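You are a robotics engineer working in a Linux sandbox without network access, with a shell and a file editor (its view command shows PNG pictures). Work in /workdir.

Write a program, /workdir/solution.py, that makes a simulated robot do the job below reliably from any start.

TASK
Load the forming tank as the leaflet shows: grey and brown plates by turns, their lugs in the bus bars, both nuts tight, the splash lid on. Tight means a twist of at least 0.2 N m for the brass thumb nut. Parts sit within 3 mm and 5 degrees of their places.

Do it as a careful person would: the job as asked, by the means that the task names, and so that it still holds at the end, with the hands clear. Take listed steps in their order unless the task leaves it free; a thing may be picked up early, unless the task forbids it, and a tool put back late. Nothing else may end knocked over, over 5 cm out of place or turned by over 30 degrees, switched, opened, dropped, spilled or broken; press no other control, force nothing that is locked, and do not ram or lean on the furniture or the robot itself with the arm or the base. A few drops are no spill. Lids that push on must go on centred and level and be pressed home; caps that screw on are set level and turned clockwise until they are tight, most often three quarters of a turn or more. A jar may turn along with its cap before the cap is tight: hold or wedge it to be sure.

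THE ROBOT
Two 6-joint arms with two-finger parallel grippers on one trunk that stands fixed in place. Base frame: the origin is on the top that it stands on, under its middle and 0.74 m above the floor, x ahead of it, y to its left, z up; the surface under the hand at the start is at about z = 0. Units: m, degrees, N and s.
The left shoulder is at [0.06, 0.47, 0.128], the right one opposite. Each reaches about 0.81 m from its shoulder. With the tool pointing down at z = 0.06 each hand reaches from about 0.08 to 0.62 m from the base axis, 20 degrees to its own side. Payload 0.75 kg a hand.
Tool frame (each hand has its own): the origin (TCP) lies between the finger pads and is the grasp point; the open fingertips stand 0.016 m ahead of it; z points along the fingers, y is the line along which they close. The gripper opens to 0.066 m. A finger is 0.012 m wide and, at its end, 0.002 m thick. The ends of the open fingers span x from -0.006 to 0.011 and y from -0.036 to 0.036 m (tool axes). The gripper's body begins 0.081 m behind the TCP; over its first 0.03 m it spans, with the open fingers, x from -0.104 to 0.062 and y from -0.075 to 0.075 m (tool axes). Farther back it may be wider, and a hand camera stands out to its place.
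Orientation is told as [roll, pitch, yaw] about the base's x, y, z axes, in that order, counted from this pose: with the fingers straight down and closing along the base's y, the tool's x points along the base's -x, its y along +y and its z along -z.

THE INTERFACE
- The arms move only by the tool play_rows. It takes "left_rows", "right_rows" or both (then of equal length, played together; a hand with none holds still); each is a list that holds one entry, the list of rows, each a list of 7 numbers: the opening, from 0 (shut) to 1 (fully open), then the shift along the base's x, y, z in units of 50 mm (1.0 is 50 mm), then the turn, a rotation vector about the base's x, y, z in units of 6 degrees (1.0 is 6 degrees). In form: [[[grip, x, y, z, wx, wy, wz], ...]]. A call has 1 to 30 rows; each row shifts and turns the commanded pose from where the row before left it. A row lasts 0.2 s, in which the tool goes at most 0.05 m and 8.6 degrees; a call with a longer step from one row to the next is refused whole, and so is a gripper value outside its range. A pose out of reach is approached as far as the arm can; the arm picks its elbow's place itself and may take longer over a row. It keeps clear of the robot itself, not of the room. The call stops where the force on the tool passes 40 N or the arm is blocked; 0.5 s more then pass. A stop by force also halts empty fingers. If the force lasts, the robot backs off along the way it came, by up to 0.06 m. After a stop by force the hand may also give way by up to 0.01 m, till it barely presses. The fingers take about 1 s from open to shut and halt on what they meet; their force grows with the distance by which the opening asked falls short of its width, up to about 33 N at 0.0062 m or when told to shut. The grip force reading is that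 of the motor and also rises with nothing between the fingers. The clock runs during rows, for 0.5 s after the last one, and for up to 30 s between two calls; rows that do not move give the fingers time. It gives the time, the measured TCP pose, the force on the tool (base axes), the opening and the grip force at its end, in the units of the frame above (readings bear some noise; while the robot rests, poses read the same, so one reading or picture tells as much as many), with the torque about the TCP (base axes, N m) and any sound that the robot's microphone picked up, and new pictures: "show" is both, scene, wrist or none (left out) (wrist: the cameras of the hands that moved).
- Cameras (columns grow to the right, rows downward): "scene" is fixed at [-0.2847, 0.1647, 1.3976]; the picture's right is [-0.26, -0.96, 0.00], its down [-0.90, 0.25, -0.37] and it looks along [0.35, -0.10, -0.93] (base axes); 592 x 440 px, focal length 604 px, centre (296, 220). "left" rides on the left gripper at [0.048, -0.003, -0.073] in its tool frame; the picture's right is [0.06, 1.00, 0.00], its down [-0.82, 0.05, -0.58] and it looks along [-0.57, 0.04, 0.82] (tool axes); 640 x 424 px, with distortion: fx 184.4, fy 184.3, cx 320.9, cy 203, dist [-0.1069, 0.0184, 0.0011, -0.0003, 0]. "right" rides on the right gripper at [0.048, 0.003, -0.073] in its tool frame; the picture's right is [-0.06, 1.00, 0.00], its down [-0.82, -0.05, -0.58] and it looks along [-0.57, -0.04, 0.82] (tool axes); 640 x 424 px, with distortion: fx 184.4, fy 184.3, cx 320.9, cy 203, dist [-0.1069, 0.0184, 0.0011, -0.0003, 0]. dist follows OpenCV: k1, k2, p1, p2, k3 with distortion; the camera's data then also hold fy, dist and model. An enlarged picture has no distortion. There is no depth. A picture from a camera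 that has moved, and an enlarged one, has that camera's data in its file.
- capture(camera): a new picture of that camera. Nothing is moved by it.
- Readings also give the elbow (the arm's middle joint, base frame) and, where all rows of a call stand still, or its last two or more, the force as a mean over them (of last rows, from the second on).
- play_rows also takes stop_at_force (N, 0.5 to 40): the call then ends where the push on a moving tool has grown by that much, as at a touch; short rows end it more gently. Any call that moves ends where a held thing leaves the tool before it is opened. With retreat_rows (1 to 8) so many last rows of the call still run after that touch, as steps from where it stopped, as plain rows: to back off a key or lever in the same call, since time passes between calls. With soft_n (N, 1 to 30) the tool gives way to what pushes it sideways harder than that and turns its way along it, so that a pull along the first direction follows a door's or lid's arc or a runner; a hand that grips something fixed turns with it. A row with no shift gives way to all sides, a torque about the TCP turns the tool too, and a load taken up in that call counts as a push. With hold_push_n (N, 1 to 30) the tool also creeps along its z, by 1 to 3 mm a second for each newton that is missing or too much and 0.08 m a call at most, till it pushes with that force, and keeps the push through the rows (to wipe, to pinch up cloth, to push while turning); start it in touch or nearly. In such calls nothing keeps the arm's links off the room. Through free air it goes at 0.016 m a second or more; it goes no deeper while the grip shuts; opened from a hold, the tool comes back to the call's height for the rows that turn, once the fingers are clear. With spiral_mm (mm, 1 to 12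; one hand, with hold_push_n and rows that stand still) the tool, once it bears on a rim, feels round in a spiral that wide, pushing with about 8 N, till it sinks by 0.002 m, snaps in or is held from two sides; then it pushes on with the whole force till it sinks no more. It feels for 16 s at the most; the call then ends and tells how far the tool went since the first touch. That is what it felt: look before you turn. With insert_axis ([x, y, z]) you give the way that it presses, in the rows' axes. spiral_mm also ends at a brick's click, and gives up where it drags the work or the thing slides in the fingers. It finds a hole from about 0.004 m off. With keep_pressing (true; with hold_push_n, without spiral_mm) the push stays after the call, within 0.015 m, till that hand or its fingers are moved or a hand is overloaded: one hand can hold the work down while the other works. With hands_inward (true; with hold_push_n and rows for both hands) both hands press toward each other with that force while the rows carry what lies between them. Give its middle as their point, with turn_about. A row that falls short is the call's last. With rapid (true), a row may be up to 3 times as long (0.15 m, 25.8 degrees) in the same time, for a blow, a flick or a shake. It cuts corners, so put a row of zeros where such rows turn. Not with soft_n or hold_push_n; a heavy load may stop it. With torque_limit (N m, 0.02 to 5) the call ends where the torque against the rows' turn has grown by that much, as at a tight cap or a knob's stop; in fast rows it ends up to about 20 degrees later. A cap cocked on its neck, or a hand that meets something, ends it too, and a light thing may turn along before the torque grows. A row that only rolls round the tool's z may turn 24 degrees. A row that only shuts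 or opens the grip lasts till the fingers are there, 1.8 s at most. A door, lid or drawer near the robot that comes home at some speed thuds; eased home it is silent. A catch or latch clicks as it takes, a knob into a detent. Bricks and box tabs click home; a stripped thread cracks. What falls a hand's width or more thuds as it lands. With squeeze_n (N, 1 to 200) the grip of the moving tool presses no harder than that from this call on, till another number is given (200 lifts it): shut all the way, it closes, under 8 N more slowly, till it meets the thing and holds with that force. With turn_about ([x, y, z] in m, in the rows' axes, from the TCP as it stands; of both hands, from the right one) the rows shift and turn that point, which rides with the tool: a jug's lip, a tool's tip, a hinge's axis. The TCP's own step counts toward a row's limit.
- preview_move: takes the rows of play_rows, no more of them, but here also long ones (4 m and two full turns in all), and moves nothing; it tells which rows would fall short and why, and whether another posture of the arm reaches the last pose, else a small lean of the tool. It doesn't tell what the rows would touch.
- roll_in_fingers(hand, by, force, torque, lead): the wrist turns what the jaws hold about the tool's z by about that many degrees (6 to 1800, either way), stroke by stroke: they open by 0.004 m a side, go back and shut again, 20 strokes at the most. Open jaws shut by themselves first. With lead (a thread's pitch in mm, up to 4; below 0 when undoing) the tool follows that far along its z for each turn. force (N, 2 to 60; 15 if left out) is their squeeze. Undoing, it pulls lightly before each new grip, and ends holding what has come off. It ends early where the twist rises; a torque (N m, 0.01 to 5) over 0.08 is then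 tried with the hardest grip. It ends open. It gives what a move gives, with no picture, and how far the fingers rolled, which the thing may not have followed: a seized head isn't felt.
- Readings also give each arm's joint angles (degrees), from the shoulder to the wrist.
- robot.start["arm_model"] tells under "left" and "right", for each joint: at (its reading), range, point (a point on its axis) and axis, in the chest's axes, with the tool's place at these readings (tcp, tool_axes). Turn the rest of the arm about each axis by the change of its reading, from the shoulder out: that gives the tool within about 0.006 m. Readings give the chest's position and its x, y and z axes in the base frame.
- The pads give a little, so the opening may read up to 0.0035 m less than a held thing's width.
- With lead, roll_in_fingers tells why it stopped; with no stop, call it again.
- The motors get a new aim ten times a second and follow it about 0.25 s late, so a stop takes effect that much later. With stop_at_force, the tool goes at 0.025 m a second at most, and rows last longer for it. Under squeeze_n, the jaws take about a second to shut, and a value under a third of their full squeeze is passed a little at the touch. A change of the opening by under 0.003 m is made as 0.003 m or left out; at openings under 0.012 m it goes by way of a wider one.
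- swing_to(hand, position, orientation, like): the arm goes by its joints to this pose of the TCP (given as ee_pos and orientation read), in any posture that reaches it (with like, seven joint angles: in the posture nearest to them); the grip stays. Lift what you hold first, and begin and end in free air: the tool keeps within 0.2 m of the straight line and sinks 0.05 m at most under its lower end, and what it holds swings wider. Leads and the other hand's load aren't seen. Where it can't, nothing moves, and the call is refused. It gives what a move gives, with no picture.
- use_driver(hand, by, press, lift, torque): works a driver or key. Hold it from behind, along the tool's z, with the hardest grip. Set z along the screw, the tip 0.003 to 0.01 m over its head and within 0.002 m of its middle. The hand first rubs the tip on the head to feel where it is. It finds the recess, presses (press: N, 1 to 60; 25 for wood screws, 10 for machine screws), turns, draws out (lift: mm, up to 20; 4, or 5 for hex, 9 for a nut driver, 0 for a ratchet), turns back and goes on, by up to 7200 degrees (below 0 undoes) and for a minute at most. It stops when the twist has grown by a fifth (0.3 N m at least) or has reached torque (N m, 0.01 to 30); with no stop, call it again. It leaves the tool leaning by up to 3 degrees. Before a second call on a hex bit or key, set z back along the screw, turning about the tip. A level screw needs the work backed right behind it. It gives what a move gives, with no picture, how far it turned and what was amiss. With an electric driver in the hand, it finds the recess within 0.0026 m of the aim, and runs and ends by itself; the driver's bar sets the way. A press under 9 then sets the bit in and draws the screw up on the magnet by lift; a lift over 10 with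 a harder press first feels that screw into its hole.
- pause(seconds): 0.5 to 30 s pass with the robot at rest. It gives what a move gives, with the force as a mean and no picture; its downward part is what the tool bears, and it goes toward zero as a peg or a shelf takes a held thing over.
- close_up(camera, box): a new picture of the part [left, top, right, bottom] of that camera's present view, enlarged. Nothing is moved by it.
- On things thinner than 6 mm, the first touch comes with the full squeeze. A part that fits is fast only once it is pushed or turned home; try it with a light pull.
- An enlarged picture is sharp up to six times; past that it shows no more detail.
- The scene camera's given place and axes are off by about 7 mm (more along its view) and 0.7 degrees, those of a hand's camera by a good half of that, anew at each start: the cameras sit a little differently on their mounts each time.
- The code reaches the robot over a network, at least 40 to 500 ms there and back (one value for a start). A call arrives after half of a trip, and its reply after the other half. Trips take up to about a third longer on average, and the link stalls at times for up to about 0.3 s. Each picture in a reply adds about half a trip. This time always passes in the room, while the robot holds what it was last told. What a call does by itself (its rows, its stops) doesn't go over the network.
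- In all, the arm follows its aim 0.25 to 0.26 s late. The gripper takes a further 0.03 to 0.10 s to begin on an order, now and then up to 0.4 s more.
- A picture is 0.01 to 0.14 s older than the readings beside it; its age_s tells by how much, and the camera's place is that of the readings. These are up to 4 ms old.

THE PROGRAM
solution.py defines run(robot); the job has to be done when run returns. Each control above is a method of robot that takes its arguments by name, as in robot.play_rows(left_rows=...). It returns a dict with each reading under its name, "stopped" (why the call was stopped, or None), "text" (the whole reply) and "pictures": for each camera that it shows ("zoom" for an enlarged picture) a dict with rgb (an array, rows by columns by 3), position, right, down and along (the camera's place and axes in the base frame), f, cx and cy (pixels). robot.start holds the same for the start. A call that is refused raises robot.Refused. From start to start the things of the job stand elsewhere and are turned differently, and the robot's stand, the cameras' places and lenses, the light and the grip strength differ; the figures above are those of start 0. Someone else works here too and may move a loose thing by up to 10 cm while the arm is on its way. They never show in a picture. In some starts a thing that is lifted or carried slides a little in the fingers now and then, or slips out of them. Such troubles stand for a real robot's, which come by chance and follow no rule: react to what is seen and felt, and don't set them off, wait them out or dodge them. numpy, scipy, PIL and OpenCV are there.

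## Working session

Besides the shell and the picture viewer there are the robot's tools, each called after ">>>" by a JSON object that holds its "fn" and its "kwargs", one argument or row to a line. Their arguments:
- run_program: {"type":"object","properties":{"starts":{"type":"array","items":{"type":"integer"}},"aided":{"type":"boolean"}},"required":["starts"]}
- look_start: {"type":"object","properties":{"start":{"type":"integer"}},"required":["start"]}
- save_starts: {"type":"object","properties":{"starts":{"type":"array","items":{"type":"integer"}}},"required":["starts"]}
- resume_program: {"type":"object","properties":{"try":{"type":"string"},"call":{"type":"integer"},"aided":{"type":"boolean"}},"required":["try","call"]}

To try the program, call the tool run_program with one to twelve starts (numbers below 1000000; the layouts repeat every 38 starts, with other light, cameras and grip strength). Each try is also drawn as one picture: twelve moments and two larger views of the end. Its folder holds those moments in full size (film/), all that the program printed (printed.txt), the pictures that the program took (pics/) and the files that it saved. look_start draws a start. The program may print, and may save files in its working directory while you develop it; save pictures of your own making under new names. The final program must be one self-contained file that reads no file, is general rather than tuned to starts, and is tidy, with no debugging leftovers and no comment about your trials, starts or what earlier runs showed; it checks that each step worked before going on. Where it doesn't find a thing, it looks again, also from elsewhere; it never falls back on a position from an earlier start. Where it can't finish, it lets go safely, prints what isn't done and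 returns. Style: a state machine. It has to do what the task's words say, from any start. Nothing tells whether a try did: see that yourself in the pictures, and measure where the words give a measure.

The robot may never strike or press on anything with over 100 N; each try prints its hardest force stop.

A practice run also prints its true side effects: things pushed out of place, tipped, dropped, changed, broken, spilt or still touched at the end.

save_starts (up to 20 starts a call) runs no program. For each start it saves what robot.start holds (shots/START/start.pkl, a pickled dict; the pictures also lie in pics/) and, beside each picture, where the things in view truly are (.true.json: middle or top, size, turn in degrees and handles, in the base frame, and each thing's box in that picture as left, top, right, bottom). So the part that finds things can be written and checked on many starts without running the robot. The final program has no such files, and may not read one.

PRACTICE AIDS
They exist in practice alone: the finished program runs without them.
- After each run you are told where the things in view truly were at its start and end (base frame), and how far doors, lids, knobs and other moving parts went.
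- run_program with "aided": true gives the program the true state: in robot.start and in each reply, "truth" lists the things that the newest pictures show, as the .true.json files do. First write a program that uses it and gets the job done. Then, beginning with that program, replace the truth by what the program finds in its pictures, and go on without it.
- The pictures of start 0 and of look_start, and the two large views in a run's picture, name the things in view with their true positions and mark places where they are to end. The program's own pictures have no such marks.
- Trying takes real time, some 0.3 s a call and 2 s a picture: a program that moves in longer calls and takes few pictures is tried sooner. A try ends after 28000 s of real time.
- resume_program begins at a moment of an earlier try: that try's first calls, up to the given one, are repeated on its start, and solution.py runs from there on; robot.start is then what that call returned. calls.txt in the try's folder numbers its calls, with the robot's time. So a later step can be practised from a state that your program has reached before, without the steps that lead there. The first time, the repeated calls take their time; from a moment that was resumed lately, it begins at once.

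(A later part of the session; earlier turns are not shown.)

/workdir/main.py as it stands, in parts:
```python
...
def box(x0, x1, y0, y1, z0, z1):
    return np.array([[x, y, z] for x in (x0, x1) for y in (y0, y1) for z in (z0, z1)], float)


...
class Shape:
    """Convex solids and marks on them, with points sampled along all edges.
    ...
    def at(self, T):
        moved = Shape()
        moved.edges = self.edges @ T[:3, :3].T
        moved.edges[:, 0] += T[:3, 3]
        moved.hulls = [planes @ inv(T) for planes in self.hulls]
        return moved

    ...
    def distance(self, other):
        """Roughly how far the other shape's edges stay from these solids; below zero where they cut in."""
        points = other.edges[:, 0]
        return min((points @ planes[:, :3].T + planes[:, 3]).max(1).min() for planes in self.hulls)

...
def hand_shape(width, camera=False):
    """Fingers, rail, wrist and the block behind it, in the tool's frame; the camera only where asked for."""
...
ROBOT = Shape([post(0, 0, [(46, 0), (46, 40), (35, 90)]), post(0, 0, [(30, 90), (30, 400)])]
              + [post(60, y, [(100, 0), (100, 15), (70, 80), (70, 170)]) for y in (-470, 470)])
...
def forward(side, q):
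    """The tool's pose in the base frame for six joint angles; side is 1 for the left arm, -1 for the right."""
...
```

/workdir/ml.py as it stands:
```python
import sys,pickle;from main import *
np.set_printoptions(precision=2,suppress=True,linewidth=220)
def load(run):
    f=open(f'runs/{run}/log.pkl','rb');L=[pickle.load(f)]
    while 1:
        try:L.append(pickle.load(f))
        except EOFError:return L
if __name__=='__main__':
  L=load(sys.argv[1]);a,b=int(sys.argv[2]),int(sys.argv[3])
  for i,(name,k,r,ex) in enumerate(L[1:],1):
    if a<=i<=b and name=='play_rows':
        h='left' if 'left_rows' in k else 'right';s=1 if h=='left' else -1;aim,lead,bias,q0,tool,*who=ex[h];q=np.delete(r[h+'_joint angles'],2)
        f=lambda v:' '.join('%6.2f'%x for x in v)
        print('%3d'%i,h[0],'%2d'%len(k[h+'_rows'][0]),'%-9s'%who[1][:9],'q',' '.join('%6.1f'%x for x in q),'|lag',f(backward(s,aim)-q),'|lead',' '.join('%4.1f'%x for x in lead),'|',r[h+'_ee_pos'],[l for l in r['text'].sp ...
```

```bash
cd /workdir && cat > t2.py <<'E'
from ml import *
import glob
out=[]
for run in sorted(glob.glob('runs/01[57]_*')):
    L=load(run[5:])
    for i,(name,k,r,ex) in enumerate(L[1:],1):
        if name!='play_rows': continue
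        h='left' if 'left_rows' in k else 'right';s=1 if h=='left' else -1
        q=np.delete(r[h+'_joint angles'],2);T=forward(s,q)
        bad=[l for l in r['text'].split('\n') if 'out of reach' in l]
        if T[2,3]<.07 or bad:
            d=hand_shape(r[h+'_grip_width'],True)
            E=Shape([c for c in [box(-30,25,-76,76,-110,-80),box(-32,32,-32,32,-200,-110),box(-104,-30,-24,24,-145,-85),box(25,62,-12,12,-92,-66)]],spacing=5)
            c=d.at(T).distance(ROBOT)*1e3;c2=ROBOT.distance(E.at(T))*1e3
            if bad or c2<55: print(run[5:],i,h[0],ex[h][6],'%.0f %.0f'%(c,c2),q.round(),T[:3,3].round(3),(bad[0][60:170] if bad else ''))
E
python3 t2.py | awk '{k=$1 $3 $4; if (k!=p || NF>18) print; p=k}' | cut -c1-230 | head -50
```

```text
015_start0 275 r settle 48 51 [ 61. -22. 151.  11.  42. -30.] [ 0.14 -0.28  0.04] 
015_start0 276 r fetch 45 47 [ 61. -18. 153.  12.  36. -31.] [ 0.14 -0.28  0.02] 
015_start0 277 r settle 45 47 [ 61. -17. 153.  12.  36. -31.] [ 0.14 -0.28  0.02] 
015_start0 278 r fetch 45 46 [ 61. -17. 153.  12.  36. -32.] [ 0.14 -0.28  0.02] 
015_start1 289 l travel 34 44 [ 36. -21. 150.  39.  51. -99.] [0.17 0.27 0.07] 
015_start1 291 l settle 33 47 [  40.  -16.  152.   44.   44. -102.] [0.16 0.26 0.04] 
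015_start1 292 l fetch 30 44 [  40.  -12.  154.   48.   39. -108.] [0.16 0.26 0.02] 
015_start1 293 l settle 28 42 [  40.  -11.  154.   49.   39. -109.] [0.16 0.26 0.02] 
015_start1 294 l fetch 28 41 [  40.  -11.  154.   49.   39. -109.] [0.16 0.26 0.02] 
015_start1 340 r travel 33 38 [ 52. -28. 149.   1.  56. -24.] [ 0.17 -0.33  0.07] 
015_start1 342 r settle 33 35 [ 52. -24. 152.   1.  49. -24.] [ 0.17 -0.33  0.04] 
015_start1 343 r fetch 32 32 [ 52. -20. 154.   1.  43. -24.] [ 0.17 -0.33  0.02] 
015_start1 344 r settle 32 31 [ 52. -20. 154.   1.  42. -24.] [ 0.17 -0.33  0.02] 
015_start1 345 r fetch 32 31 [ 52. -19. 154.   1.  42. -24.] [ 0.17 -0.33  0.02] 
015_start1 455 r settle 45 54 [  3. -20. 150.   1.  48.  33.] [ 0.25 -0.46  0.04] 
015_start1 456 r fetch 41 50 [  4. -17. 152.   1.  43.  33.] [ 0.25 -0.46  0.02] 
015_start1 457 r settle 40 50 [  4. -16. 152.   1.  42.  34.] [ 0.25 -0.46  0.02] 
015_start1 458 r fetch 40 50 [  4. -16. 152.   1.  42.  33.] [ 0.25 -0.46  0.02] 
015_start2 276 r settle 35 47 [ 62. -19. 148.  -2.  50. -18.] [ 0.15 -0.3   0.04] 
015_start2 277 r fetch 32 44 [ 62. -15. 150.  -2.  44. -18.] [ 0.15 -0.3   0.02] 
017_start0 297 r settle 48 50 [ 61. -22. 151.  11.  42. -30.] [ 0.14 -0.28  0.04] 
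017_start0 298 r fetch 46 48 [ 61. -18. 153.  12.  37. -31.] [ 0.14 -0.28  0.02] 
017_start0 300 r draw_out 52 54 [ 60. -16. 151.  12.  37. -32.] [ 0.14 -0.27  0.02] 
017_start10 539 l settle -0 0 [84. 29. 80.  0. 71.  4.] [ 0.11 -0.01  0.07] 
017_start10 540 l fetch 0 0 [84. 30. 82. -0. 68.  4.] [ 0.11 -0.01  0.05] 
017_start10 541 l settle -1 -0 [84. 30. 82. -0. 67.  4.] [ 0.11 -0.01  0.05] 
017_start10 545 l fetch -1 -1 [84. 30. 82. -0. 67.  4.] [ 0.11 -0.01  0.05] 
017_start13 284 r settle 36 35 [ 99.   1. 127.   5.  51.   4.] [-0.   -0.17  0.04] 
017_start13 285 r fetch 30 35 [ 99.   3. 128.   5.  47.   3.] [-0.   -0.17  0.03] 
017_start13 286 r settle 30 35 [ 99.   4. 129.   5.  46.   3.] [ 0.   -0.17  0.02] 
017_start13 287 r fetch 30 35 [ 99.   4. 129.   5.  46.   2.] [ 0.   -0.17  0.02] 
017_start13 288 r carry 38 37 [ 99.  -2. 125.   5.  56.   2.] [-0.   -0.17  0.07] 
017_start13 308 r travel 33 38 [  7. -34. 157.  32.  40. -64.] [ 0.25 -0.38  0.07] 
017_start13 310 r settle 26 32 [  7. -29. 160.  37.  33. -70.] [ 0.25 -0.38  0.04] 
017_start13 311 r fetch 20 26 [  7. -24. 162.  44.  27. -79.] [ 0.25 -0.38  0.03] 
017_start13 312 r settle 20 26 [  7. -23. 162.  46.  26. -80.] [ 0.25 -0.38  0.02] 
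017_start13 313 r fetch 20 26 [  8. -23. 162.  45.  26. -79.] [ 0.25 -0.38  0.02] 
017_start13 408 r settle 34 50 [ 44. -16. 150.   5.  44. -46.] [ 0.19 -0.33  0.02] 
017_start13 409 r fetch 38 50 [ 44. -15. 150.   5.  44. -46.] [ 0.19 -0.33  0.02] 
017_start13 485 l settle 13 18 [ 82.  19.  96.   2.  65. -22.] [0.11 0.05 0.06] 
017_start13 486 l fetch 13 18 [ 83.  21.  98.   2.  62. -22.] [0.11 0.05 0.04] 
017_start2 285 r travel 40 54 [ 62. -23. 145.  -2.  57. -18.] [ 0.16 -0.3   0.07] 
017_start2 287 r settle 37 49 [ 62. -19. 148.  -2.  51. -18.] [ 0.16 -0.3   0.04] 
017_start2 288 r fetch 32 44 [ 62. -15. 150.  -2.  45. -18.] [ 0.15 -0.3   0.02] 
017_start2 515 r settle 22 24 [ 84.  37.  67.  -4.  75. -13.] [0.13 0.04 0.06] 
017_start2 516 r fetch 22 24 [ 84.  38.  69.  -4.  72. -13.] [0.13 0.05 0.04] 
017_start2 517 r settle 21 24 [ 84.  39.  69.  -4.  72. -14.] [0.13 0.05 0.04] 
017_start2 518 r fetch 22 25 [ 84.  39.  69.  -4.  72. -14.] [0.13 0.05 0.04] 
017_start21 429 l tighten 183 256 [ 52.  17.  84.   0.  77. 109.] [0.34 0.12 0.14] w 1 (row 1: the arm can't take that pose from this posture; short by 0.0 m and 3.0 degrees)
017_start4 435 r travel 21 26 [ 28. -27. 148.  -4.  62.  58.] [ 0.21 -0.4   0.07] 
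```

```bash
cd /workdir && wc -l p1.py p2.py p3.py dev.py && cat p1.py
```

```text
  334 p1.py
  341 p2.py
  587 p3.py
   83 dev.py
 1345 total
"""Load the forming tank: plates, bus bars, thumb nuts and splash lid.

The arms are soft and their readings are some degrees off, so all fine work goes by sight. Edge models
of the parts are fitted to the hand cameras' pictures: the tank tells where a hand truly is, and the idle
hand watches from the side while a part is lined up. Poses are 4x4 matrices in the tank's frame (origin on
the table under its middle, x from the red to the blue side), in m; the parts' drawings are in mm.
"""
import cv2
import numpy as np
from scipy.spatial import ConvexHull
from scipy.spatial.transform import Rotation

MM = 0.001


# ---------------------------------------------------------------- poses

def pose(p=(0, 0, 0), R=None):
    T = np.eye(4)
    T[:3, 3] = p
    if R is not None:
        T[:3, :3] = R
    return T


def turn(yaw=0.0, pitch=0.0, roll=0.0):
    return Rotation.from_euler('ZYX', [yaw, pitch, roll], degrees=True).as_matrix()


def angles(R):
    return Rotation.from_matrix(R).as_euler('ZYX', degrees=True)


def rotvec(R):
    return Rotation.from_matrix(R).as_rotvec(degrees=True)


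def inv(T):
    return pose(-T[:3, :3].T @ T[:3, 3], T[:3, :3].T)


def apply(T, P):
    return np.asarray(P, float) @ T[:3, :3].T + T[:3, 3]


def twist(x):
    """The pose for a shift (m) and a rotation vector (degrees)."""
    return pose(x[:3], Rotation.from_rotvec(x[3:], degrees=True).as_matrix())


def gap(A, B):
    """Shift and rotation vector that take pose B to pose A."""
    return np.r_[A[:3, 3] - B[:3, 3], rotvec(A[:3, :3] @ B[:3, :3].T)]


def nudged(T, x):
    """The pose that differs from T by the gap x."""
    return pose(T[:3, 3] + x[:3], twist(x)[:3, :3] @ T[:3, :3])


def shifted(T, x=0.0, y=0.0, z=0.0):
    return pose((x, y, z)) @ T


def at_height(T, z):
    return shifted(T, z=z - T[2, 3])


def wrap(angle, period=360.0):
    return (angle + period / 2) % period - period / 2


# ---------------------------------------------------------------- edge models

def box(x0, x1, y0, y1, z0, z1):
    return np.array([[x, y, z] for x in (x0, x1) for y in (y0, y1) for z in (z0, z1)], float)


def post(x, y, rings, sides=12):
    a = np.arange(sides) * 2 * np.pi / sides
    return np.vstack([np.c_[x + r * np.cos(a), y + r * np.sin(a), np.full(sides, z)] for r, z in rings])


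def ring(x, y, z, radius):
    corners = post(x, y, [(radius, z)], 16)
    return list(zip(corners, np.roll(corners, 1, 0)))


class Shape:
    """Convex solids and marks on them, with points sampled along all edges.

    A row of `edges` holds a point, the edge's direction and the normals of the two faces that meet there.
    """

    def __init__(self, solids=(), marks=(), spacing=3.0):
        self.hulls, rows = [], []

        def sample(a, b, n1, n2):
            length = np.linalg.norm(b - a)
            n = max(1, round(length / (spacing * max(1, np.sqrt(length / 25)))))
            rows.extend([(a + (b - a) * t) * MM, (b - a) / length, n1, n2] for t in (np.arange(n) + .5) / n)

        for corners in solids:
            hull = ConvexHull(corners)
            normals = hull.equations[:, :3]
            self.hulls.append(np.unique(hull.equations.round(5), axis=0) * [1, 1, 1, MM])
            for i, k in np.argwhere(hull.neighbors > np.arange(len(normals))[:, None]):
                j = hull.neighbors[i, k]
                if spacing and normals[i] @ normals[j] < 0.9995:
                    sample(*corners[np.delete(hull.simplices[i], k)], normals[i], normals[j])
        for (a, b), normal in marks:
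            sample(np.array(a, float), np.array(b, float), normal, normal)
        self.edges = np.array(rows, float).reshape(-1, 4, 3)

    def at(self, T):
        moved = Shape()
        moved.edges = self.edges @ T[:3, :3].T
        moved.edges[:, 0] += T[:3, 3]
        moved.hulls = [planes @ inv(T) for planes in self.hulls]
        return moved

    def __add__(self, other):
        both = Shape()
        both.edges = np.concatenate([self.edges, other.edges])
        both.hulls = self.hulls + other.hulls
        return both

    def grown(self, margin):
        bigger = Shape()
        bigger.hulls = [planes - (0, 0, 0, margin) for planes in self.hulls]
        return bigger

    def distance(self, other):
        """Roughly how far the other shape's edges stay from these solids; below zero where they cut in."""
        points = other.edges[:, 0]
        return min((points @ planes[:, :3].T + planes[:, 3]).max(1).min() for planes in self.hulls)

    def hides(self, eye, points):
        """Which of the points lie in or behind one of the solids."""
        if not self.hulls or not len(points):
            return np.zeros(len(points), bool)
        planes = np.vstack(self.hulls).astype(np.float32)
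        first = np.cumsum([0] + [len(h) for h in self.hulls[:-1]])
        near = planes[:, :3] @ eye.astype(np.float32) + planes[:, 3]
        far = points.astype(np.float32) @ planes[:, :3].T + planes[:, 3]
        t = near / np.where(near == far, 1e-9, near - far)
        enter = np.maximum.reduceat(np.where(near > 0, np.where(far > 0, 2, t), 0), first, axis=1)
        leave = np.minimum.reduceat(np.where((near <= 0) & (far > 0), t, 1), first, axis=1)
        return (enter < leave).any(1)


# ---------------------------------------------------------------- pictures and fitting

class View:
    """A picture, the camera's pose, and what stands in front of the things looked for."""

    def __init__(self, picture):
        self.rgb = picture['rgb']
        self.f, self.centre = picture['f'], np.array([picture['cx'], picture['cy']])
        self.dist = picture.get('dist')
        self.size = np.array(self.rgb.shape[1::-1])
        axes = np.array([picture['right'], picture['down'], picture['along']]).T
        self.given = pose(picture['position'], Rotation.from_matrix(axes).as_matrix())
        self.T = self.given
        self.screen = self.hands = Shape()
        self._gradients = self._edge_maps = None

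    def project(self, points):
        C = apply(inv(self.T), points)
        xy = C[..., :2] / np.maximum(C[..., 2:], 1e-4)
        if self.dist is not None:
            k1, k2, p1, p2, k3 = self.dist
            x, y = xy[..., 0], xy[..., 1]
            r2 = x * x + y * y
            gain = 1 + r2 * (k1 + r2 * (k2 + r2 * k3))
            xy = np.stack([x * gain + 2 * p1 * x * y + p2 * (r2 + 2 * x * x),
                           y * gain + p1 * (r2 + 2 * y * y) + 2 * p2 * x * y], -1)
        return self.centre + self.f * xy

    def shows(self, points, margin=4):
        C = apply(inv(self.T), points)
        uv = self.project(points)
        ahead = (C[..., 2] > 0.015) & (np.hypot(C[..., 0], C[..., 1]) < 2.2 * C[..., 2])
        return ahead & (uv > margin).all(-1) & (uv < self.size - 1 - margin).all(-1)

    def gradients(self):
        if self._gradients is None:
            smooth = cv2.GaussianBlur(np.log(self.rgb.astype(np.float32) + 40), (0, 0), 0.9)
            self._gradients = [cv2.Sobel(smooth, -1, *d, ksize=3, scale=1 / 8) for d in ((1, 0), (0, 1))]
        return self._gradients

    def edge_maps(self):
        """For each of eight directions, how near a pixel is to an edge that runs that way."""
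        if self._edge_maps is None:
            maps = []
            for a in np.arange(8, dtype=np.float32) * np.float32(np.pi / 8):
                e = edge_strength(*self.gradients(), np.cos(a), np.sin(a))
                e = cv2.GaussianBlur(cv2.dilate(e / (e + FAINT_EDGE), np.ones((3, 3))), (0, 0), 1.5)
                maps.append(e - 0.7 * cv2.blur(e, (25, 25)))
            self._edge_maps = np.array(maps)
        return self._edge_maps

    def outline(self, shape, T):
        """The edge points that show when the shape has pose T: their places on it, and their directions."""
        P, D, n1, n2 = shape.edges.transpose(1, 0, 2)
        eye = apply(inv(T), self.T[:3, 3])
        sight = (eye - P) / np.linalg.norm(eye - P, axis=1)[:, None]
        front1, front2, bend = (sight * n1).sum(1) >= 0, (sight * n2).sum(1) >= 0, (n1 * n2).sum(1)
        drawn = (front1 ^ front2) | (front1 & ((bend < 0.8) | (bend > 0.9999)))
        i = np.flatnonzero(drawn & (np.abs((sight * D).sum(1)) < 0.992) & self.shows(apply(T, P)))
        outside = P[i] + 0.15 * MM * (n1[i] + n2[i])
        i = i[~shape.hides(eye, outside) & ~self.screen.hides(self.T[:3, 3], apply(T, outside))]
        uv, normal = self.trace(T, P[i], D[i])
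        i = i[np.unique(np.c_[uv // 4, abs(normal[:, 0]) > .7], axis=0, return_index=True)[1]]
        return P[i], D[i]

    def trace(self, T, P, D):
        """Pixels and edge normals of an outline."""
        uv = self.project(apply(T, P))
        along = self.project(apply(T, P + MM * D)) - uv
        along /= np.linalg.norm(along, axis=1)[:, None] + 1e-12
        return uv, along[:, ::-1] * [-1, 1]

    def edges_near(self, uv, normal, reach):
        """Offsets (pixels along each normal) and weights of the four best edges near each point."""
        steps = np.arange(-reach, reach + .01, .5)
        line = uv[:, None] + steps[:, None] * normal[:, None]
        along = (normal[:, ::-1] * [1, -1])[:, None]
        gx, gy = [sum(cv2.remap(g, (line + d * along).astype(np.float32), None, cv2.INTER_LINEAR)
                      for d in (-2, 0, 2)) / 3 for g in self.gradients()]
        e = np.sqrt(edge_strength(gx, gy, normal[:, 0, None, None], normal[:, 1, None, None]))
        before, here, after = e[:, :-2], e[:, 1:-1], e[:, 2:]
        peak = (here > before) & (here >= after)
        offset = steps[1:-1] + .25 * (before - after) / np.where(peak, before - 2 * here + after, -1)
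        weight = peak * here ** 2 / (here ** 2 + FAINT_EDGE)
        best = np.argsort(-weight * np.exp(-.5 * (offset / reach) ** 2), axis=1)[:, :4]
        return np.take_along_axis(offset, best, 1), np.take_along_axis(weight, best, 1)


FAINT_EDGE = 0.015 ** 2


def edge_strength(gx, gy, nx, ny):
    across, along = gx * nx + gy * ny, gy * nx - gx * ny
    return np.maximum((across * across - 3 * along * along).sum(-1), 0)


class Fit:
    """The pose A * twist(x) * B at which a shape's edges best match the views.

    sigma (three in mm, three in degrees) tells how far x may be from zero. `score` is the share of the
    outline that was found, `scores` the same for each view, and `spread` the uncertainty that is left.
    """

    def __init__(self, views, shape, A, sigma, B=np.eye(4), search=1500):
        self.A, self.B = A, B
        self.sigma = np.array(sigma, float) * [MM, MM, MM, 1, 1, 1]
        self.x, self.score, self.spread = np.zeros(6), 0.0, np.array(sigma, float)
        self.scores = [0.0] * len(views)
        if self.look(views, shape):
            starts = [self.x] + (self.search(search) if search else [])
            self.x = max((self.refine(x, (4, 2, 1)) for x in starts),
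                         key=lambda r: r[1].mean() - .002 * ((r[0] / self.sigma) ** 2).sum())[0]
            if self.look(views, shape):
                self.x, found, cov = self.refine(self.x, (1.5, .8))
                self.score = found.mean()
                self.spread = np.sqrt(np.diag(cov)) * sigma
                parts = np.split(found, np.cumsum([len(P) for _, P, _ in self.outlines])[:-1])
                by_view = {view: part.mean() for (view, _, _), part in zip(self.outlines, parts)}
                self.scores = [by_view.get(view, 0.0) for view in views]
        self.T = self.pose(self.x)

    def pose(self, x):
        return self.A @ twist(x) @ self.B

    def look(self, views, shape):
        outlines = [(view, *view.outline(shape, self.pose(self.x))) for view in views]
        self.outlines = [o for o in outlines if len(o[1]) >= 8]
        return bool(self.outlines)

    def search(self, count):
        """A few distinct, promising values of x, found by breeding random ones."""
        rng = np.random.default_rng(0)
        samples = []
        for view, P, D in self.outlines:
            some = rng.permutation(len(P))[:200]
            normal = view.trace(self.pose(self.x), P[some], D[some])[1]
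            direction = np.round(np.arctan2(normal[:, 1], normal[:, 0]) * 8 / np.pi).astype(int) % 8
            samples.append((view, apply(self.B, P[some]), direction))

        def pixels(X, view, P):
            R = self.A[:3, :3] @ Rotation.from_rotvec(X[:, 3:], degrees=True).as_matrix()
            return view.project(P @ R.transpose(0, 2, 1) + apply(self.A, X[:, None, :3]))

        def best(X, n):
            merit = -.002 * len(samples) * ((X / self.sigma) ** 2).sum(1)
            for view, P, direction in samples:
                uv = pixels(X, view, P).round()
                inside = uv.clip(0, view.size - 1).astype(int)
                hits = view.edge_maps()[direction, inside[..., 1], inside[..., 0]]
                merit += (hits * (inside == uv).all(-1)).mean(1)
            return X[np.argsort(-merit)[:n]]

        X = rng.normal(size=(count, 6)) * self.sigma
        for spread in (.45, .3, .2, .12, .07):
            X = best(X, count // 25)
            X = np.vstack([X, np.repeat(X, 12, 0) + rng.normal(size=(12 * len(X), 6)) * self.sigma * spread])
        X = best(X, count // 10)
        places = np.concatenate([pixels(X, view, P[:30]) for view, P, _ in samples], 1)
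        kept = []
        for k in range(len(X)):
            if all(np.abs(places[k] - places[j]).mean() > 2 for j in kept):
                kept.append(k)
        return list(X[kept[:4]])

    def refine(self, x, widths):
        """Draw the outline onto nearby edges, letting each point choose among them ever more narrowly."""
        for width in widths:
            traces = [(view, P, *view.trace(self.pose(x), P, D)) for view, P, D in self.outlines]
            near = [view.edges_near(uv, normal, max(3, 2.5 * width)) for view, _, uv, normal in traces]
            offset, weight = map(np.vstack, zip(*near))
            J = np.array([np.concatenate([((view.project(apply(self.pose(x + d), P)) - uv) * normal).sum(1)
                                          for view, P, uv, normal in traces])
                          for d in np.diag(self.sigma * 1e-3)]).T / 1e-3
            step = np.zeros(6)
            for _ in range(6):
                miss = offset - (J @ step)[:, None]
                belief = weight * np.exp(-.5 * (miss / width) ** 2)
                trust = 1 / (belief.sum(1) + .25) / (2 * max(width, 1)) ** 2
                H = (J.T * (trust * belief.sum(1))) @ J + np.eye(6)
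                step += np.linalg.solve(H, J.T @ (trust * (belief * miss).sum(1)) - x / self.sigma - step)
            x = x + step * self.sigma
        found = (weight * np.exp(-.5 * (offset - (J @ step)[:, None]) ** 2)).max(1)
        return x, found, np.linalg.inv(H)
```

```bash
cd /workdir && cat p2.py
```

```text
# ---------------------------------------------------------------- the parts, the tank and the hand

SLOT_PITCH, RACK_PITCH = 16 * MM, 34 * MM
TANK_FLOOR, TANK_RIM, LUG_TOP, STUD_TOP, PEDESTAL_TOP = 8 * MM, 92 * MM, 112 * MM, 130 * MM, 103 * MM
RACK_FLOOR, RACK_RIM = 6 * MM, 34 * MM
BAR_TOP, BLOCK_TOP, LID_SEAT, NUT_TOP = 119 * MM, 99 * MM, 91 * MM, 134 * MM
ABOVE_ALL = 146 * MM
POST_X, POST_Y = 27 * MM, 91 * MM
RACKS = {'grey': (pose((-5 * MM, 260 * MM, 0)), 5), 'brown': (pose((-5 * MM, -250 * MM, 0)), 4)}


def tank_shape():
    solids = [box(-56.2, 56.2, -120, 120, 0, 6)]
    for s in (-1, 1):
        solids += [box(s * 39.8, s * 45, -76, 76, 6, 91), box(-45, 45, s * 76, s * 103.8, 6, 91),
                   box(-18, 18, s * 82.5, s * 104, 91, 99.2)]
        for y in range(-72, 73, 16):
            solids.append(np.vstack([box(s * 32, s * 39.8, y - 6.15, y + 6.15, 6, 87.1),
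                                     box(s * 32, s * 39.8, y - 3.25, y + 3.25, 6, 92)]))
        for t in (-1, 1):
            solids.append(box(s * 27 - 8.9, s * 27 + 8.9, t * 78, t * 104, 91, 102))
            solids.append(post(s * 27, t * 91, [(4, 102), (4, 129), (3, 130)] if s == t
                               else [(4, 102), (4, 115), (2, 120)]))
    return Shape(solids)


def rack_shape(slots):
    half = (slots - 1) * 17
    solids = [box(-45, 45, -half - 26, half + 26, 0, 3.6)]
    solids += [box(s * 38.8, s * 42.5, -half - 14, half + 14, 3.6, 34) for s in (-1, 1)]
    ys = [-half - 14, *(y + d for y in range(-half, half + 1, 34) for d in (-3, 3)), half + 14]
    return Shape(solids + [box(-38.8, 38.8, a, b, 3.6, 33.5) for a, b in zip(ys[::2], ys[1::2])])


def finger_edges(width):
    """The straight edges of both fingers that a hand's own camera sees, in the tool's frame."""
    lines = [((-.5, 0, 16), (7.5, 0, 16)), ((-2.2, .15, 14), (-23.5, 6.2, -45)), ((8.9, 2.5, 14), (13.6, 13.2, -10))]
    marks = [((np.array(line) + (0, width / MM / 2, 0)) * (1, s, 1), (1, 0, 0)) for line in lines for s in (-1, 1)]
    return Shape(marks=marks, spacing=1.2)


def hand_shape(width, camera=False):
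    """Fingers, rail, wrist and the block behind it, in the tool's frame; the camera only where asked for."""
    finger = [np.vstack([box(-1.5, 8.5, 0, 2, 16, 16), box(-23.5, 20.5, 6, 29, -45, -45)]),
              np.vstack([box(-23, 25, 5, 29, -41, -41), box(-25, 35, 6, 30, -85, -49)])]
    fingers = [(part + (0, width / MM / 2, 0)) * (1, s, 1) for part in finger for s in (-1, 1)]
    body = [box(-30, 25, -76, 76, -110, -80 if camera else -74), box(-32, 32, -32, 32, -200, -110), box(-104, -30, -24, 24, -145, -85)]
    return Shape(fingers + body + [box(25, 62, -12, 12, -92, -66)] * camera, spacing=None)


TANK = tank_shape()
FIXTURES = sum((rack_shape(slots).at(T) for T, slots in RACKS.values()), TANK)
LUG = Shape([box(21.3, 32.7, -1.5, 1.5, 80, 104)], spacing=1.5)
PLATE_BODY = Shape([box(-38, 38, -1.5, 1.5, 0, 80)], spacing=1.5)
PLATE = PLATE_BODY + LUG
BAR = Shape([box(-103, -80, -8, 8, 0, 16), box(-80, 80, -8, 8, 0, 16), box(80, 103, -8, 8, 0, 16)],
            [(line, (0, 0, 1)) for x in (-91, 91) for line in ring(x, 0, 16, 4.8)], spacing=2)
NUT = Shape([post(0, 0, [(12.8, 4), (12.8, 15)], 24), post(0, 0, [(8.5, 0), (8.5, 4)], 16)],
            [(line, (0, 0, 1)) for line in ring(0, 0, 15, 4.3)], spacing=1.5)
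LID = Shape([box(-81, 81, -16.5, 16.5, 0, 4), box(-19.4, 19.4, -5.8, 5.8, 4, 39.7)], spacing=2)
LEAFLET = Shape([np.vstack([box(-210, 210, -96, 96, 0, 0), box(-210, 210, -52, -50, 265, 265)])])
ROBOT = Shape([post(0, 0, [(46, 0), (46, 40), (35, 90)]), post(0, 0, [(30, 90), (30, 400)])]
              + [post(60, y, [(100, 0), (100, 15), (70, 80), (70, 170)]) for y in (-470, 470)])


# ---------------------------------------------------------------- colours

TINTS = {'blue': (115, 22, .2), 'red': (-8, 14, .6), 'green': (-126, 20, .36), 'brass': (-67, 12, .5)}


def tint(rgb):
    """Red and blue against green, as logarithms: much the same in light and shade."""
    log = np.log(cv2.GaussianBlur(rgb.astype(np.float32), (0, 0), .8) + 8)
    return log[..., [0, 2]] - log[..., 1:2]


def table_tint(rgb):
    t = tint(rgb)
    blueness = t[..., 1] - t[..., 0]
    return np.median(t[(blueness > .08) & (blueness < .6) & (t[..., 1] > .02) & (rgb[..., 1] > 70)], 0)


class Plan:
    """What a view shows of a level plane, seen from straight above."""
    CELL = 2 * MM

    def __init__(self, view, table, z, reach=.5):
        steps = np.arange(-reach, reach, self.CELL)
        x, y = np.meshgrid(view.T[0, 3] + steps, view.T[1, 3] + steps)
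        self.points = np.stack([x, y, np.full_like(x, z)], -1)
        self.uv = view.project(self.points).astype(np.float32)
        self.seen = view.shows(self.points, 1) & (self.sample(view.rgb).max(-1) > 45)
        self.tint = self.sample(tint(view.rgb)) - table

    def sample(self, image):
        return cv2.remap(image, self.uv, None, cv2.INTER_LINEAR)

    def mask(self, colour):
        hue, tolerance, least = TINTS[colour]
        red, blue = self.tint[..., 0], self.tint[..., 1]
        near = np.abs(wrap(np.degrees(np.arctan2(blue, red)) - hue)) < tolerance
        return (near & (np.hypot(red, blue) > least) & self.seen).astype(np.uint8)

    def tank(self):
        """How well the four coloured pedestals show, and the tank's pose that they tell."""
        shares = {side: cv2.blur(self.mask(colour).astype(np.float32), (8, 11))
                  for side, colour in ((1, 'blue'), (-1, 'red'))}
        found = []
        for yaw in range(-30, 31, 2):
            total = 0
            for side, share in shares.items():
                for y, weight in ((-POST_Y, 1), (0, -2), (POST_Y, 1)):
                    dx, dy, _ = np.round(turn(yaw) @ (side * POST_X, y, 0) / self.CELL).astype(int)
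                    total = total + weight * np.roll(share, (-dy, -dx), (0, 1))
            i = np.unravel_index(total.argmax(), total.shape)
            found.append((total[i] / 4, pose(self.points[i] * (1, 1, 0), turn(yaw))))
        return max(found, key=lambda f: f[0])

    def blobs(self, colour):
        """(pose, length, width, share of bare table round it) for each patch of a colour."""
        mask = cv2.morphologyEx(self.mask(colour), cv2.MORPH_CLOSE, np.ones((3, 3)))
        bare = np.linalg.norm(self.tint, axis=-1) < .1
        found = []
        for contour in cv2.findContours(mask, cv2.RETR_EXTERNAL, cv2.CHAIN_APPROX_SIMPLE)[0]:
            if cv2.contourArea(contour) < 25:
                continue
            centre, (a, b), yaw = cv2.minAreaRect(contour)
            around = np.zeros_like(mask)
            cv2.drawContours(around, [contour], 0, 1, 16)
            cv2.drawContours(around, [contour], 0, 0, 6)
            around = (around > 0) & (mask == 0) & self.seen
            T = pose((*(self.points[0, 0, :2] + np.array(centre) * self.CELL), 0), turn(yaw + 90 * (b > a)))
            found.append((T, max(a, b) * self.CELL, min(a, b) * self.CELL, bare[around].sum() / max(around.sum(), 1)))
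        return found


# ---------------------------------------------------------------- the arms

DOWN = np.diag([-1.0, 1.0, -1.0])
UPPER_ARM, FOREARM, WRIST_TO_TCP = np.array([.0595, 0, .3]), .3, .2
FULL_OPENING = 66 * MM
PINCH = np.array([0, 0, 12]) * MM


def hand_pose(p, yaw=0.0, pitch=0.0, roll=0.0):
    return pose(p, turn(yaw, pitch, roll) @ DOWN)


def forward(side, q):
    """The tool's pose in the base frame for six joint angles; side is 1 for the left arm, -1 for the right."""
    R = turn(-side * q[0], q[1])
    p = (.06, side * .47, .128) + R @ UPPER_ARM
    R = R @ turn(0, q[2])
    p = p + FOREARM * R[:, 2]
    R = R @ turn(-side * q[3], q[4]) @ turn(-side * q[5])
    return pose(p + WRIST_TO_TCP * R[:, 2], R)


def backward(side, T):
    """Joint angles for a pose; one that is too far away is met as nearly as a slightly bent elbow allows."""
    w = T[:3, 3] - WRIST_TO_TCP * T[:3, 2] - (.06, side * .47, .128)
    upper, crook = np.linalg.norm(UPPER_ARM), np.arctan2(UPPER_ARM[0], UPPER_ARM[2])
    bend = np.arccos(np.clip((w @ w - upper ** 2 - FOREARM ** 2) / (2 * upper * FOREARM), -1, .96))
    lean = np.arctan2(np.hypot(*w[:2]), w[2]) - np.arctan2(FOREARM * np.sin(bend), upper + FOREARM * np.cos(bend))
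    waist, shoulder, elbow = np.degrees([np.arctan2(w[1], w[0]), lean - crook, bend + crook])
    M = turn(waist, shoulder + elbow).T @ T[:3, :3]
    wrist = np.degrees([np.arctan2(M[1, 2], M[0, 2]), np.arccos(np.clip(M[2, 2], -1, 1)), np.arctan2(M[2, 1], -M[2, 0])])
    return np.array([-side * waist, shoulder, elbow, -side * wrist[0], wrist[1], -side * wrist[2]])


class Calibration:
    """A running estimate of the tank's place (x, y, yaw) and of each joint's reading error."""
    UNIT = np.array([MM] * 3 + [1] * 3)

    def __init__(self):
        self.x = np.zeros(15)
        self.P = np.diag([500.0, 500, 10] + [2.5] * 12) ** 2

    def station(self, x=None):
        x = self.x if x is None else x
        return pose((x[0] * MM, x[1] * MM, 0), turn(x[2]))

    def errors(self, side, x=None):
        return (self.x if x is None else x)[3:9] if side > 0 else (self.x if x is None else x)[9:]

    def tool(self, side, q, x=None):
        return inv(self.station(x)) @ forward(side, q + self.errors(side, x))

    def slopes(self, side, q):
        T = self.tool(side, q)
        return np.array([gap(self.tool(side, q, self.x + d), T) / self.UNIT for d in np.eye(15) * .01]).T / .01

    def doubt(self, side, q):
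        H = self.slopes(side, q)
        return np.sqrt(np.diag(H @ self.P @ H.T))

    def learn(self, side, q, tool, spread):
        before = self.x
        for _ in range(2):
            H = self.slopes(side, q)
            noise = np.diag(spread ** 2 + np.array([1.2] * 3 + [.35] * 3) ** 2)
            K = self.P @ H.T @ np.linalg.inv(H @ self.P @ H.T + noise)
            self.x = before + K @ (gap(tool, self.tool(side, q)) / self.UNIT + H @ (self.x - before))
        self.P = self.P - K @ H @ self.P + np.diag([0] * 3 + [.02] * 12) ** 2


class Arm:
    """One arm, moved by the true pose of its tool.

    Friction lets each joint trail its aim, so the aim is kept ahead of the wanted angle in the joint's way
    of travel (`lead`, from -1 to 1), on top of the steady sag.
    """
    LOWEST, HIGHEST = (-170, -100, 33, -170, 5, -168), (170, 67, 165, 170, 122, 168)
    MAST_DISTANCE = .09

    def __init__(self, robot, name, calibration):
        self.robot, self.name, self.calibration = robot, name, calibration
        self.side = 1 if name == 'left' else -1
        self.read(robot.start)
        self.opening = self.width
        self.fix, self.lead = np.zeros(6), np.zeros(6)
        self.aim = self.aim_for(self.q)
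        self.wide = View(robot.start['pictures'][name])
        self.mount = inv(forward(self.side, self.q)) @ self.wide.given
        self.table = None

    def read(self, reply):
        self.q = np.delete(reply[self.name + '_joint angles'], 2)
        self.width = reply[self.name + '_grip_width']
        self.force = np.array(reply[self.name + '_wrist_force'])
        self.torque = reply[self.name + '_moment'][2]

    @property
    def tool(self):
        return nudged(self.calibration.tool(self.side, self.q), self.fix)

    def found_at(self, tool, spread):
        self.calibration.learn(self.side, self.q, tool, spread)
        self.fix = gap(tool, self.calibration.tool(self.side, self.q))

    def joints(self, T):
        return backward(self.side, self.calibration.station() @ nudged(T, -self.fix)) - self.calibration.errors(self.side)

    def reaches(self, *poses):
        q = np.array([self.joints(T) for T in poses])
        shoulder = np.array([.06, self.side * .47])
        for T in poses:
            out = apply(self.calibration.station() @ T, (0, 0, -WRIST_TO_TCP))[:2] - shoulder
            if np.linalg.norm(shoulder + out * np.clip(-shoulder @ out / (out @ out), 0, 1)) < self.MAST_DISTANCE:
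                return False
        return bool(((q > self.LOWEST) & (q < self.HIGHEST)).all())

    def aim_for(self, q):
        upper, fore = np.sin(np.radians([q[1] + 11, q[1] + q[2]]))
        sag = np.array([0, -.9 * upper - .7 * fore, -.6 * fore, 0, 0, 0])
        friction = np.array([.07, .1 + .4 * (upper + fore), .45, .12, .2, .15])
        return forward(self.side, q + sag + self.lead * friction)

    def way(self, poses, step):
        """Joint angles row by row along straight lines through the poses, resting a row at each."""
        def spell(T):
            q, (yaw, pitch, roll) = self.joints(T), angles(T[:3, :3] @ DOWN)
            unwound = self.side * (q[5] - q[0])
            return np.r_[T[:3, 3], unwound + wrap(yaw - unwound), pitch, roll]

        corners, rows = [spell(T) for T in (self.tool, *poses)], []
        for a, b in zip(corners, corners[1:]):
            n = int(np.ceil(max(np.linalg.norm((b - a)[:3]) / step, np.linalg.norm((b - a)[3:]) / 7.5, 1)))
            rows += [self.joints(hand_pose(c[:3], *c[3:])) for c in np.linspace(a, b, n + 1)[1:]]
            rows.append(rows[-1])
        return rows

    def play(self, rows, **options):
        for first in range(0, len(rows), 30):
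            reply = self.robot.play_rows(**{self.name + '_rows': [rows[first:first + 30]]}, **options)
            self.read(reply)
            if reply['stopped']:
                self.aim, self.lead = forward(self.side, self.q), np.zeros(6)
                break
            if 'out of reach' in reply['text']:
                self.aim = self.aim_for(self.q)
        return reply

    def row(self, step=np.zeros(6)):
        return [min(self.opening / FULL_OPENING, 1.0), *map(float, np.r_[step[:3] / .05, step[3:] / 6])]

    def go(self, *poses, step=.04, touching=False, **options):
        """Move through the poses; False if the move was stopped."""
        rows, last = [], self.q
        for q in self.way(poses, step):
            self.lead = np.clip(self.lead + (q - last) / .1, -1, 1)
            aim = self.aim_for(np.minimum(q, (175, 69, 175, 175, 124, 175)))
            change = gap(aim, self.aim)
            n = int(max(np.linalg.norm(change[:3]) / .049, np.linalg.norm(change[3:]) / 8.5)) + 1
            rows += [self.row(change / n)] * n
            self.aim, last = aim, q
        if self.play(rows, **options)['stopped']:
            return False
        if not touching:
            lag = gap(self.aim_for(self.q), self.aim)
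            self.aim = nudged(self.aim, lag * (.6 if np.linalg.norm(lag[:3]) < 8 * MM else 1))
        return True

    def settle(self, T, within=(1.5, 1.5, 3), point=(0, 0, 0), tilt=1.0, tries=4):
        """Nudge the tool until a point on it is within so many mm of where pose T puts it."""
        for attempt in range(tries + 1):
            miss = apply(self.tool, point) - apply(T, point)
            if (abs(miss) < np.array(within) * MM).all() and abs(gap(self.tool, T)[3:]).max() < tilt:
                return True
            if attempt < tries:
                self.go(T, step=.01)
        return False

    def roll(self, angle, rate=22.0, **options):
        """Turn the wrist alone about the tool's z, so many degrees a row; False if that was stopped."""
        n = int(np.ceil(abs(angle) / rate))
        step = np.r_[0, 0, 0, self.aim[:3, 2] * angle / n]
        self.aim = nudged(self.aim, step * n)
        return not self.play([self.row(step)] * n, **options)['stopped']

    def grip(self, opening, **options):
        self.opening = opening
        self.play([self.row()] * 2, **options)

    def view(self, points=None):
        """A new picture from the hand's camera: all of it, or enlarged to the part that holds the points."""
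        self.wide.T = self.tool @ self.mount
        if points is None:
            view = View(self.robot.capture(camera=self.name)['pictures'][self.name])
        else:
            C = apply(inv(self.wide.T), points)
            C[:, 2] = np.maximum(C[:, 2], np.hypot(C[:, 0], C[:, 1]) / 2)
            uv = self.wide.project(apply(self.wide.T, C)).clip(0, self.wide.size)
            half = self.wide.size * np.clip((np.ptp(uv, axis=0) / self.wide.size).max() / 2, .09, .5)
            middle = ((uv.min(0) + uv.max(0)) / 2).clip(half, self.wide.size - half)
            frame = [int(v) for v in (*(middle - half), *(middle + half))]
            view = View(self.robot.close_up(camera=self.name, box=frame)['pictures']['zoom'])
        view.T = self.wide.T
        return view
```

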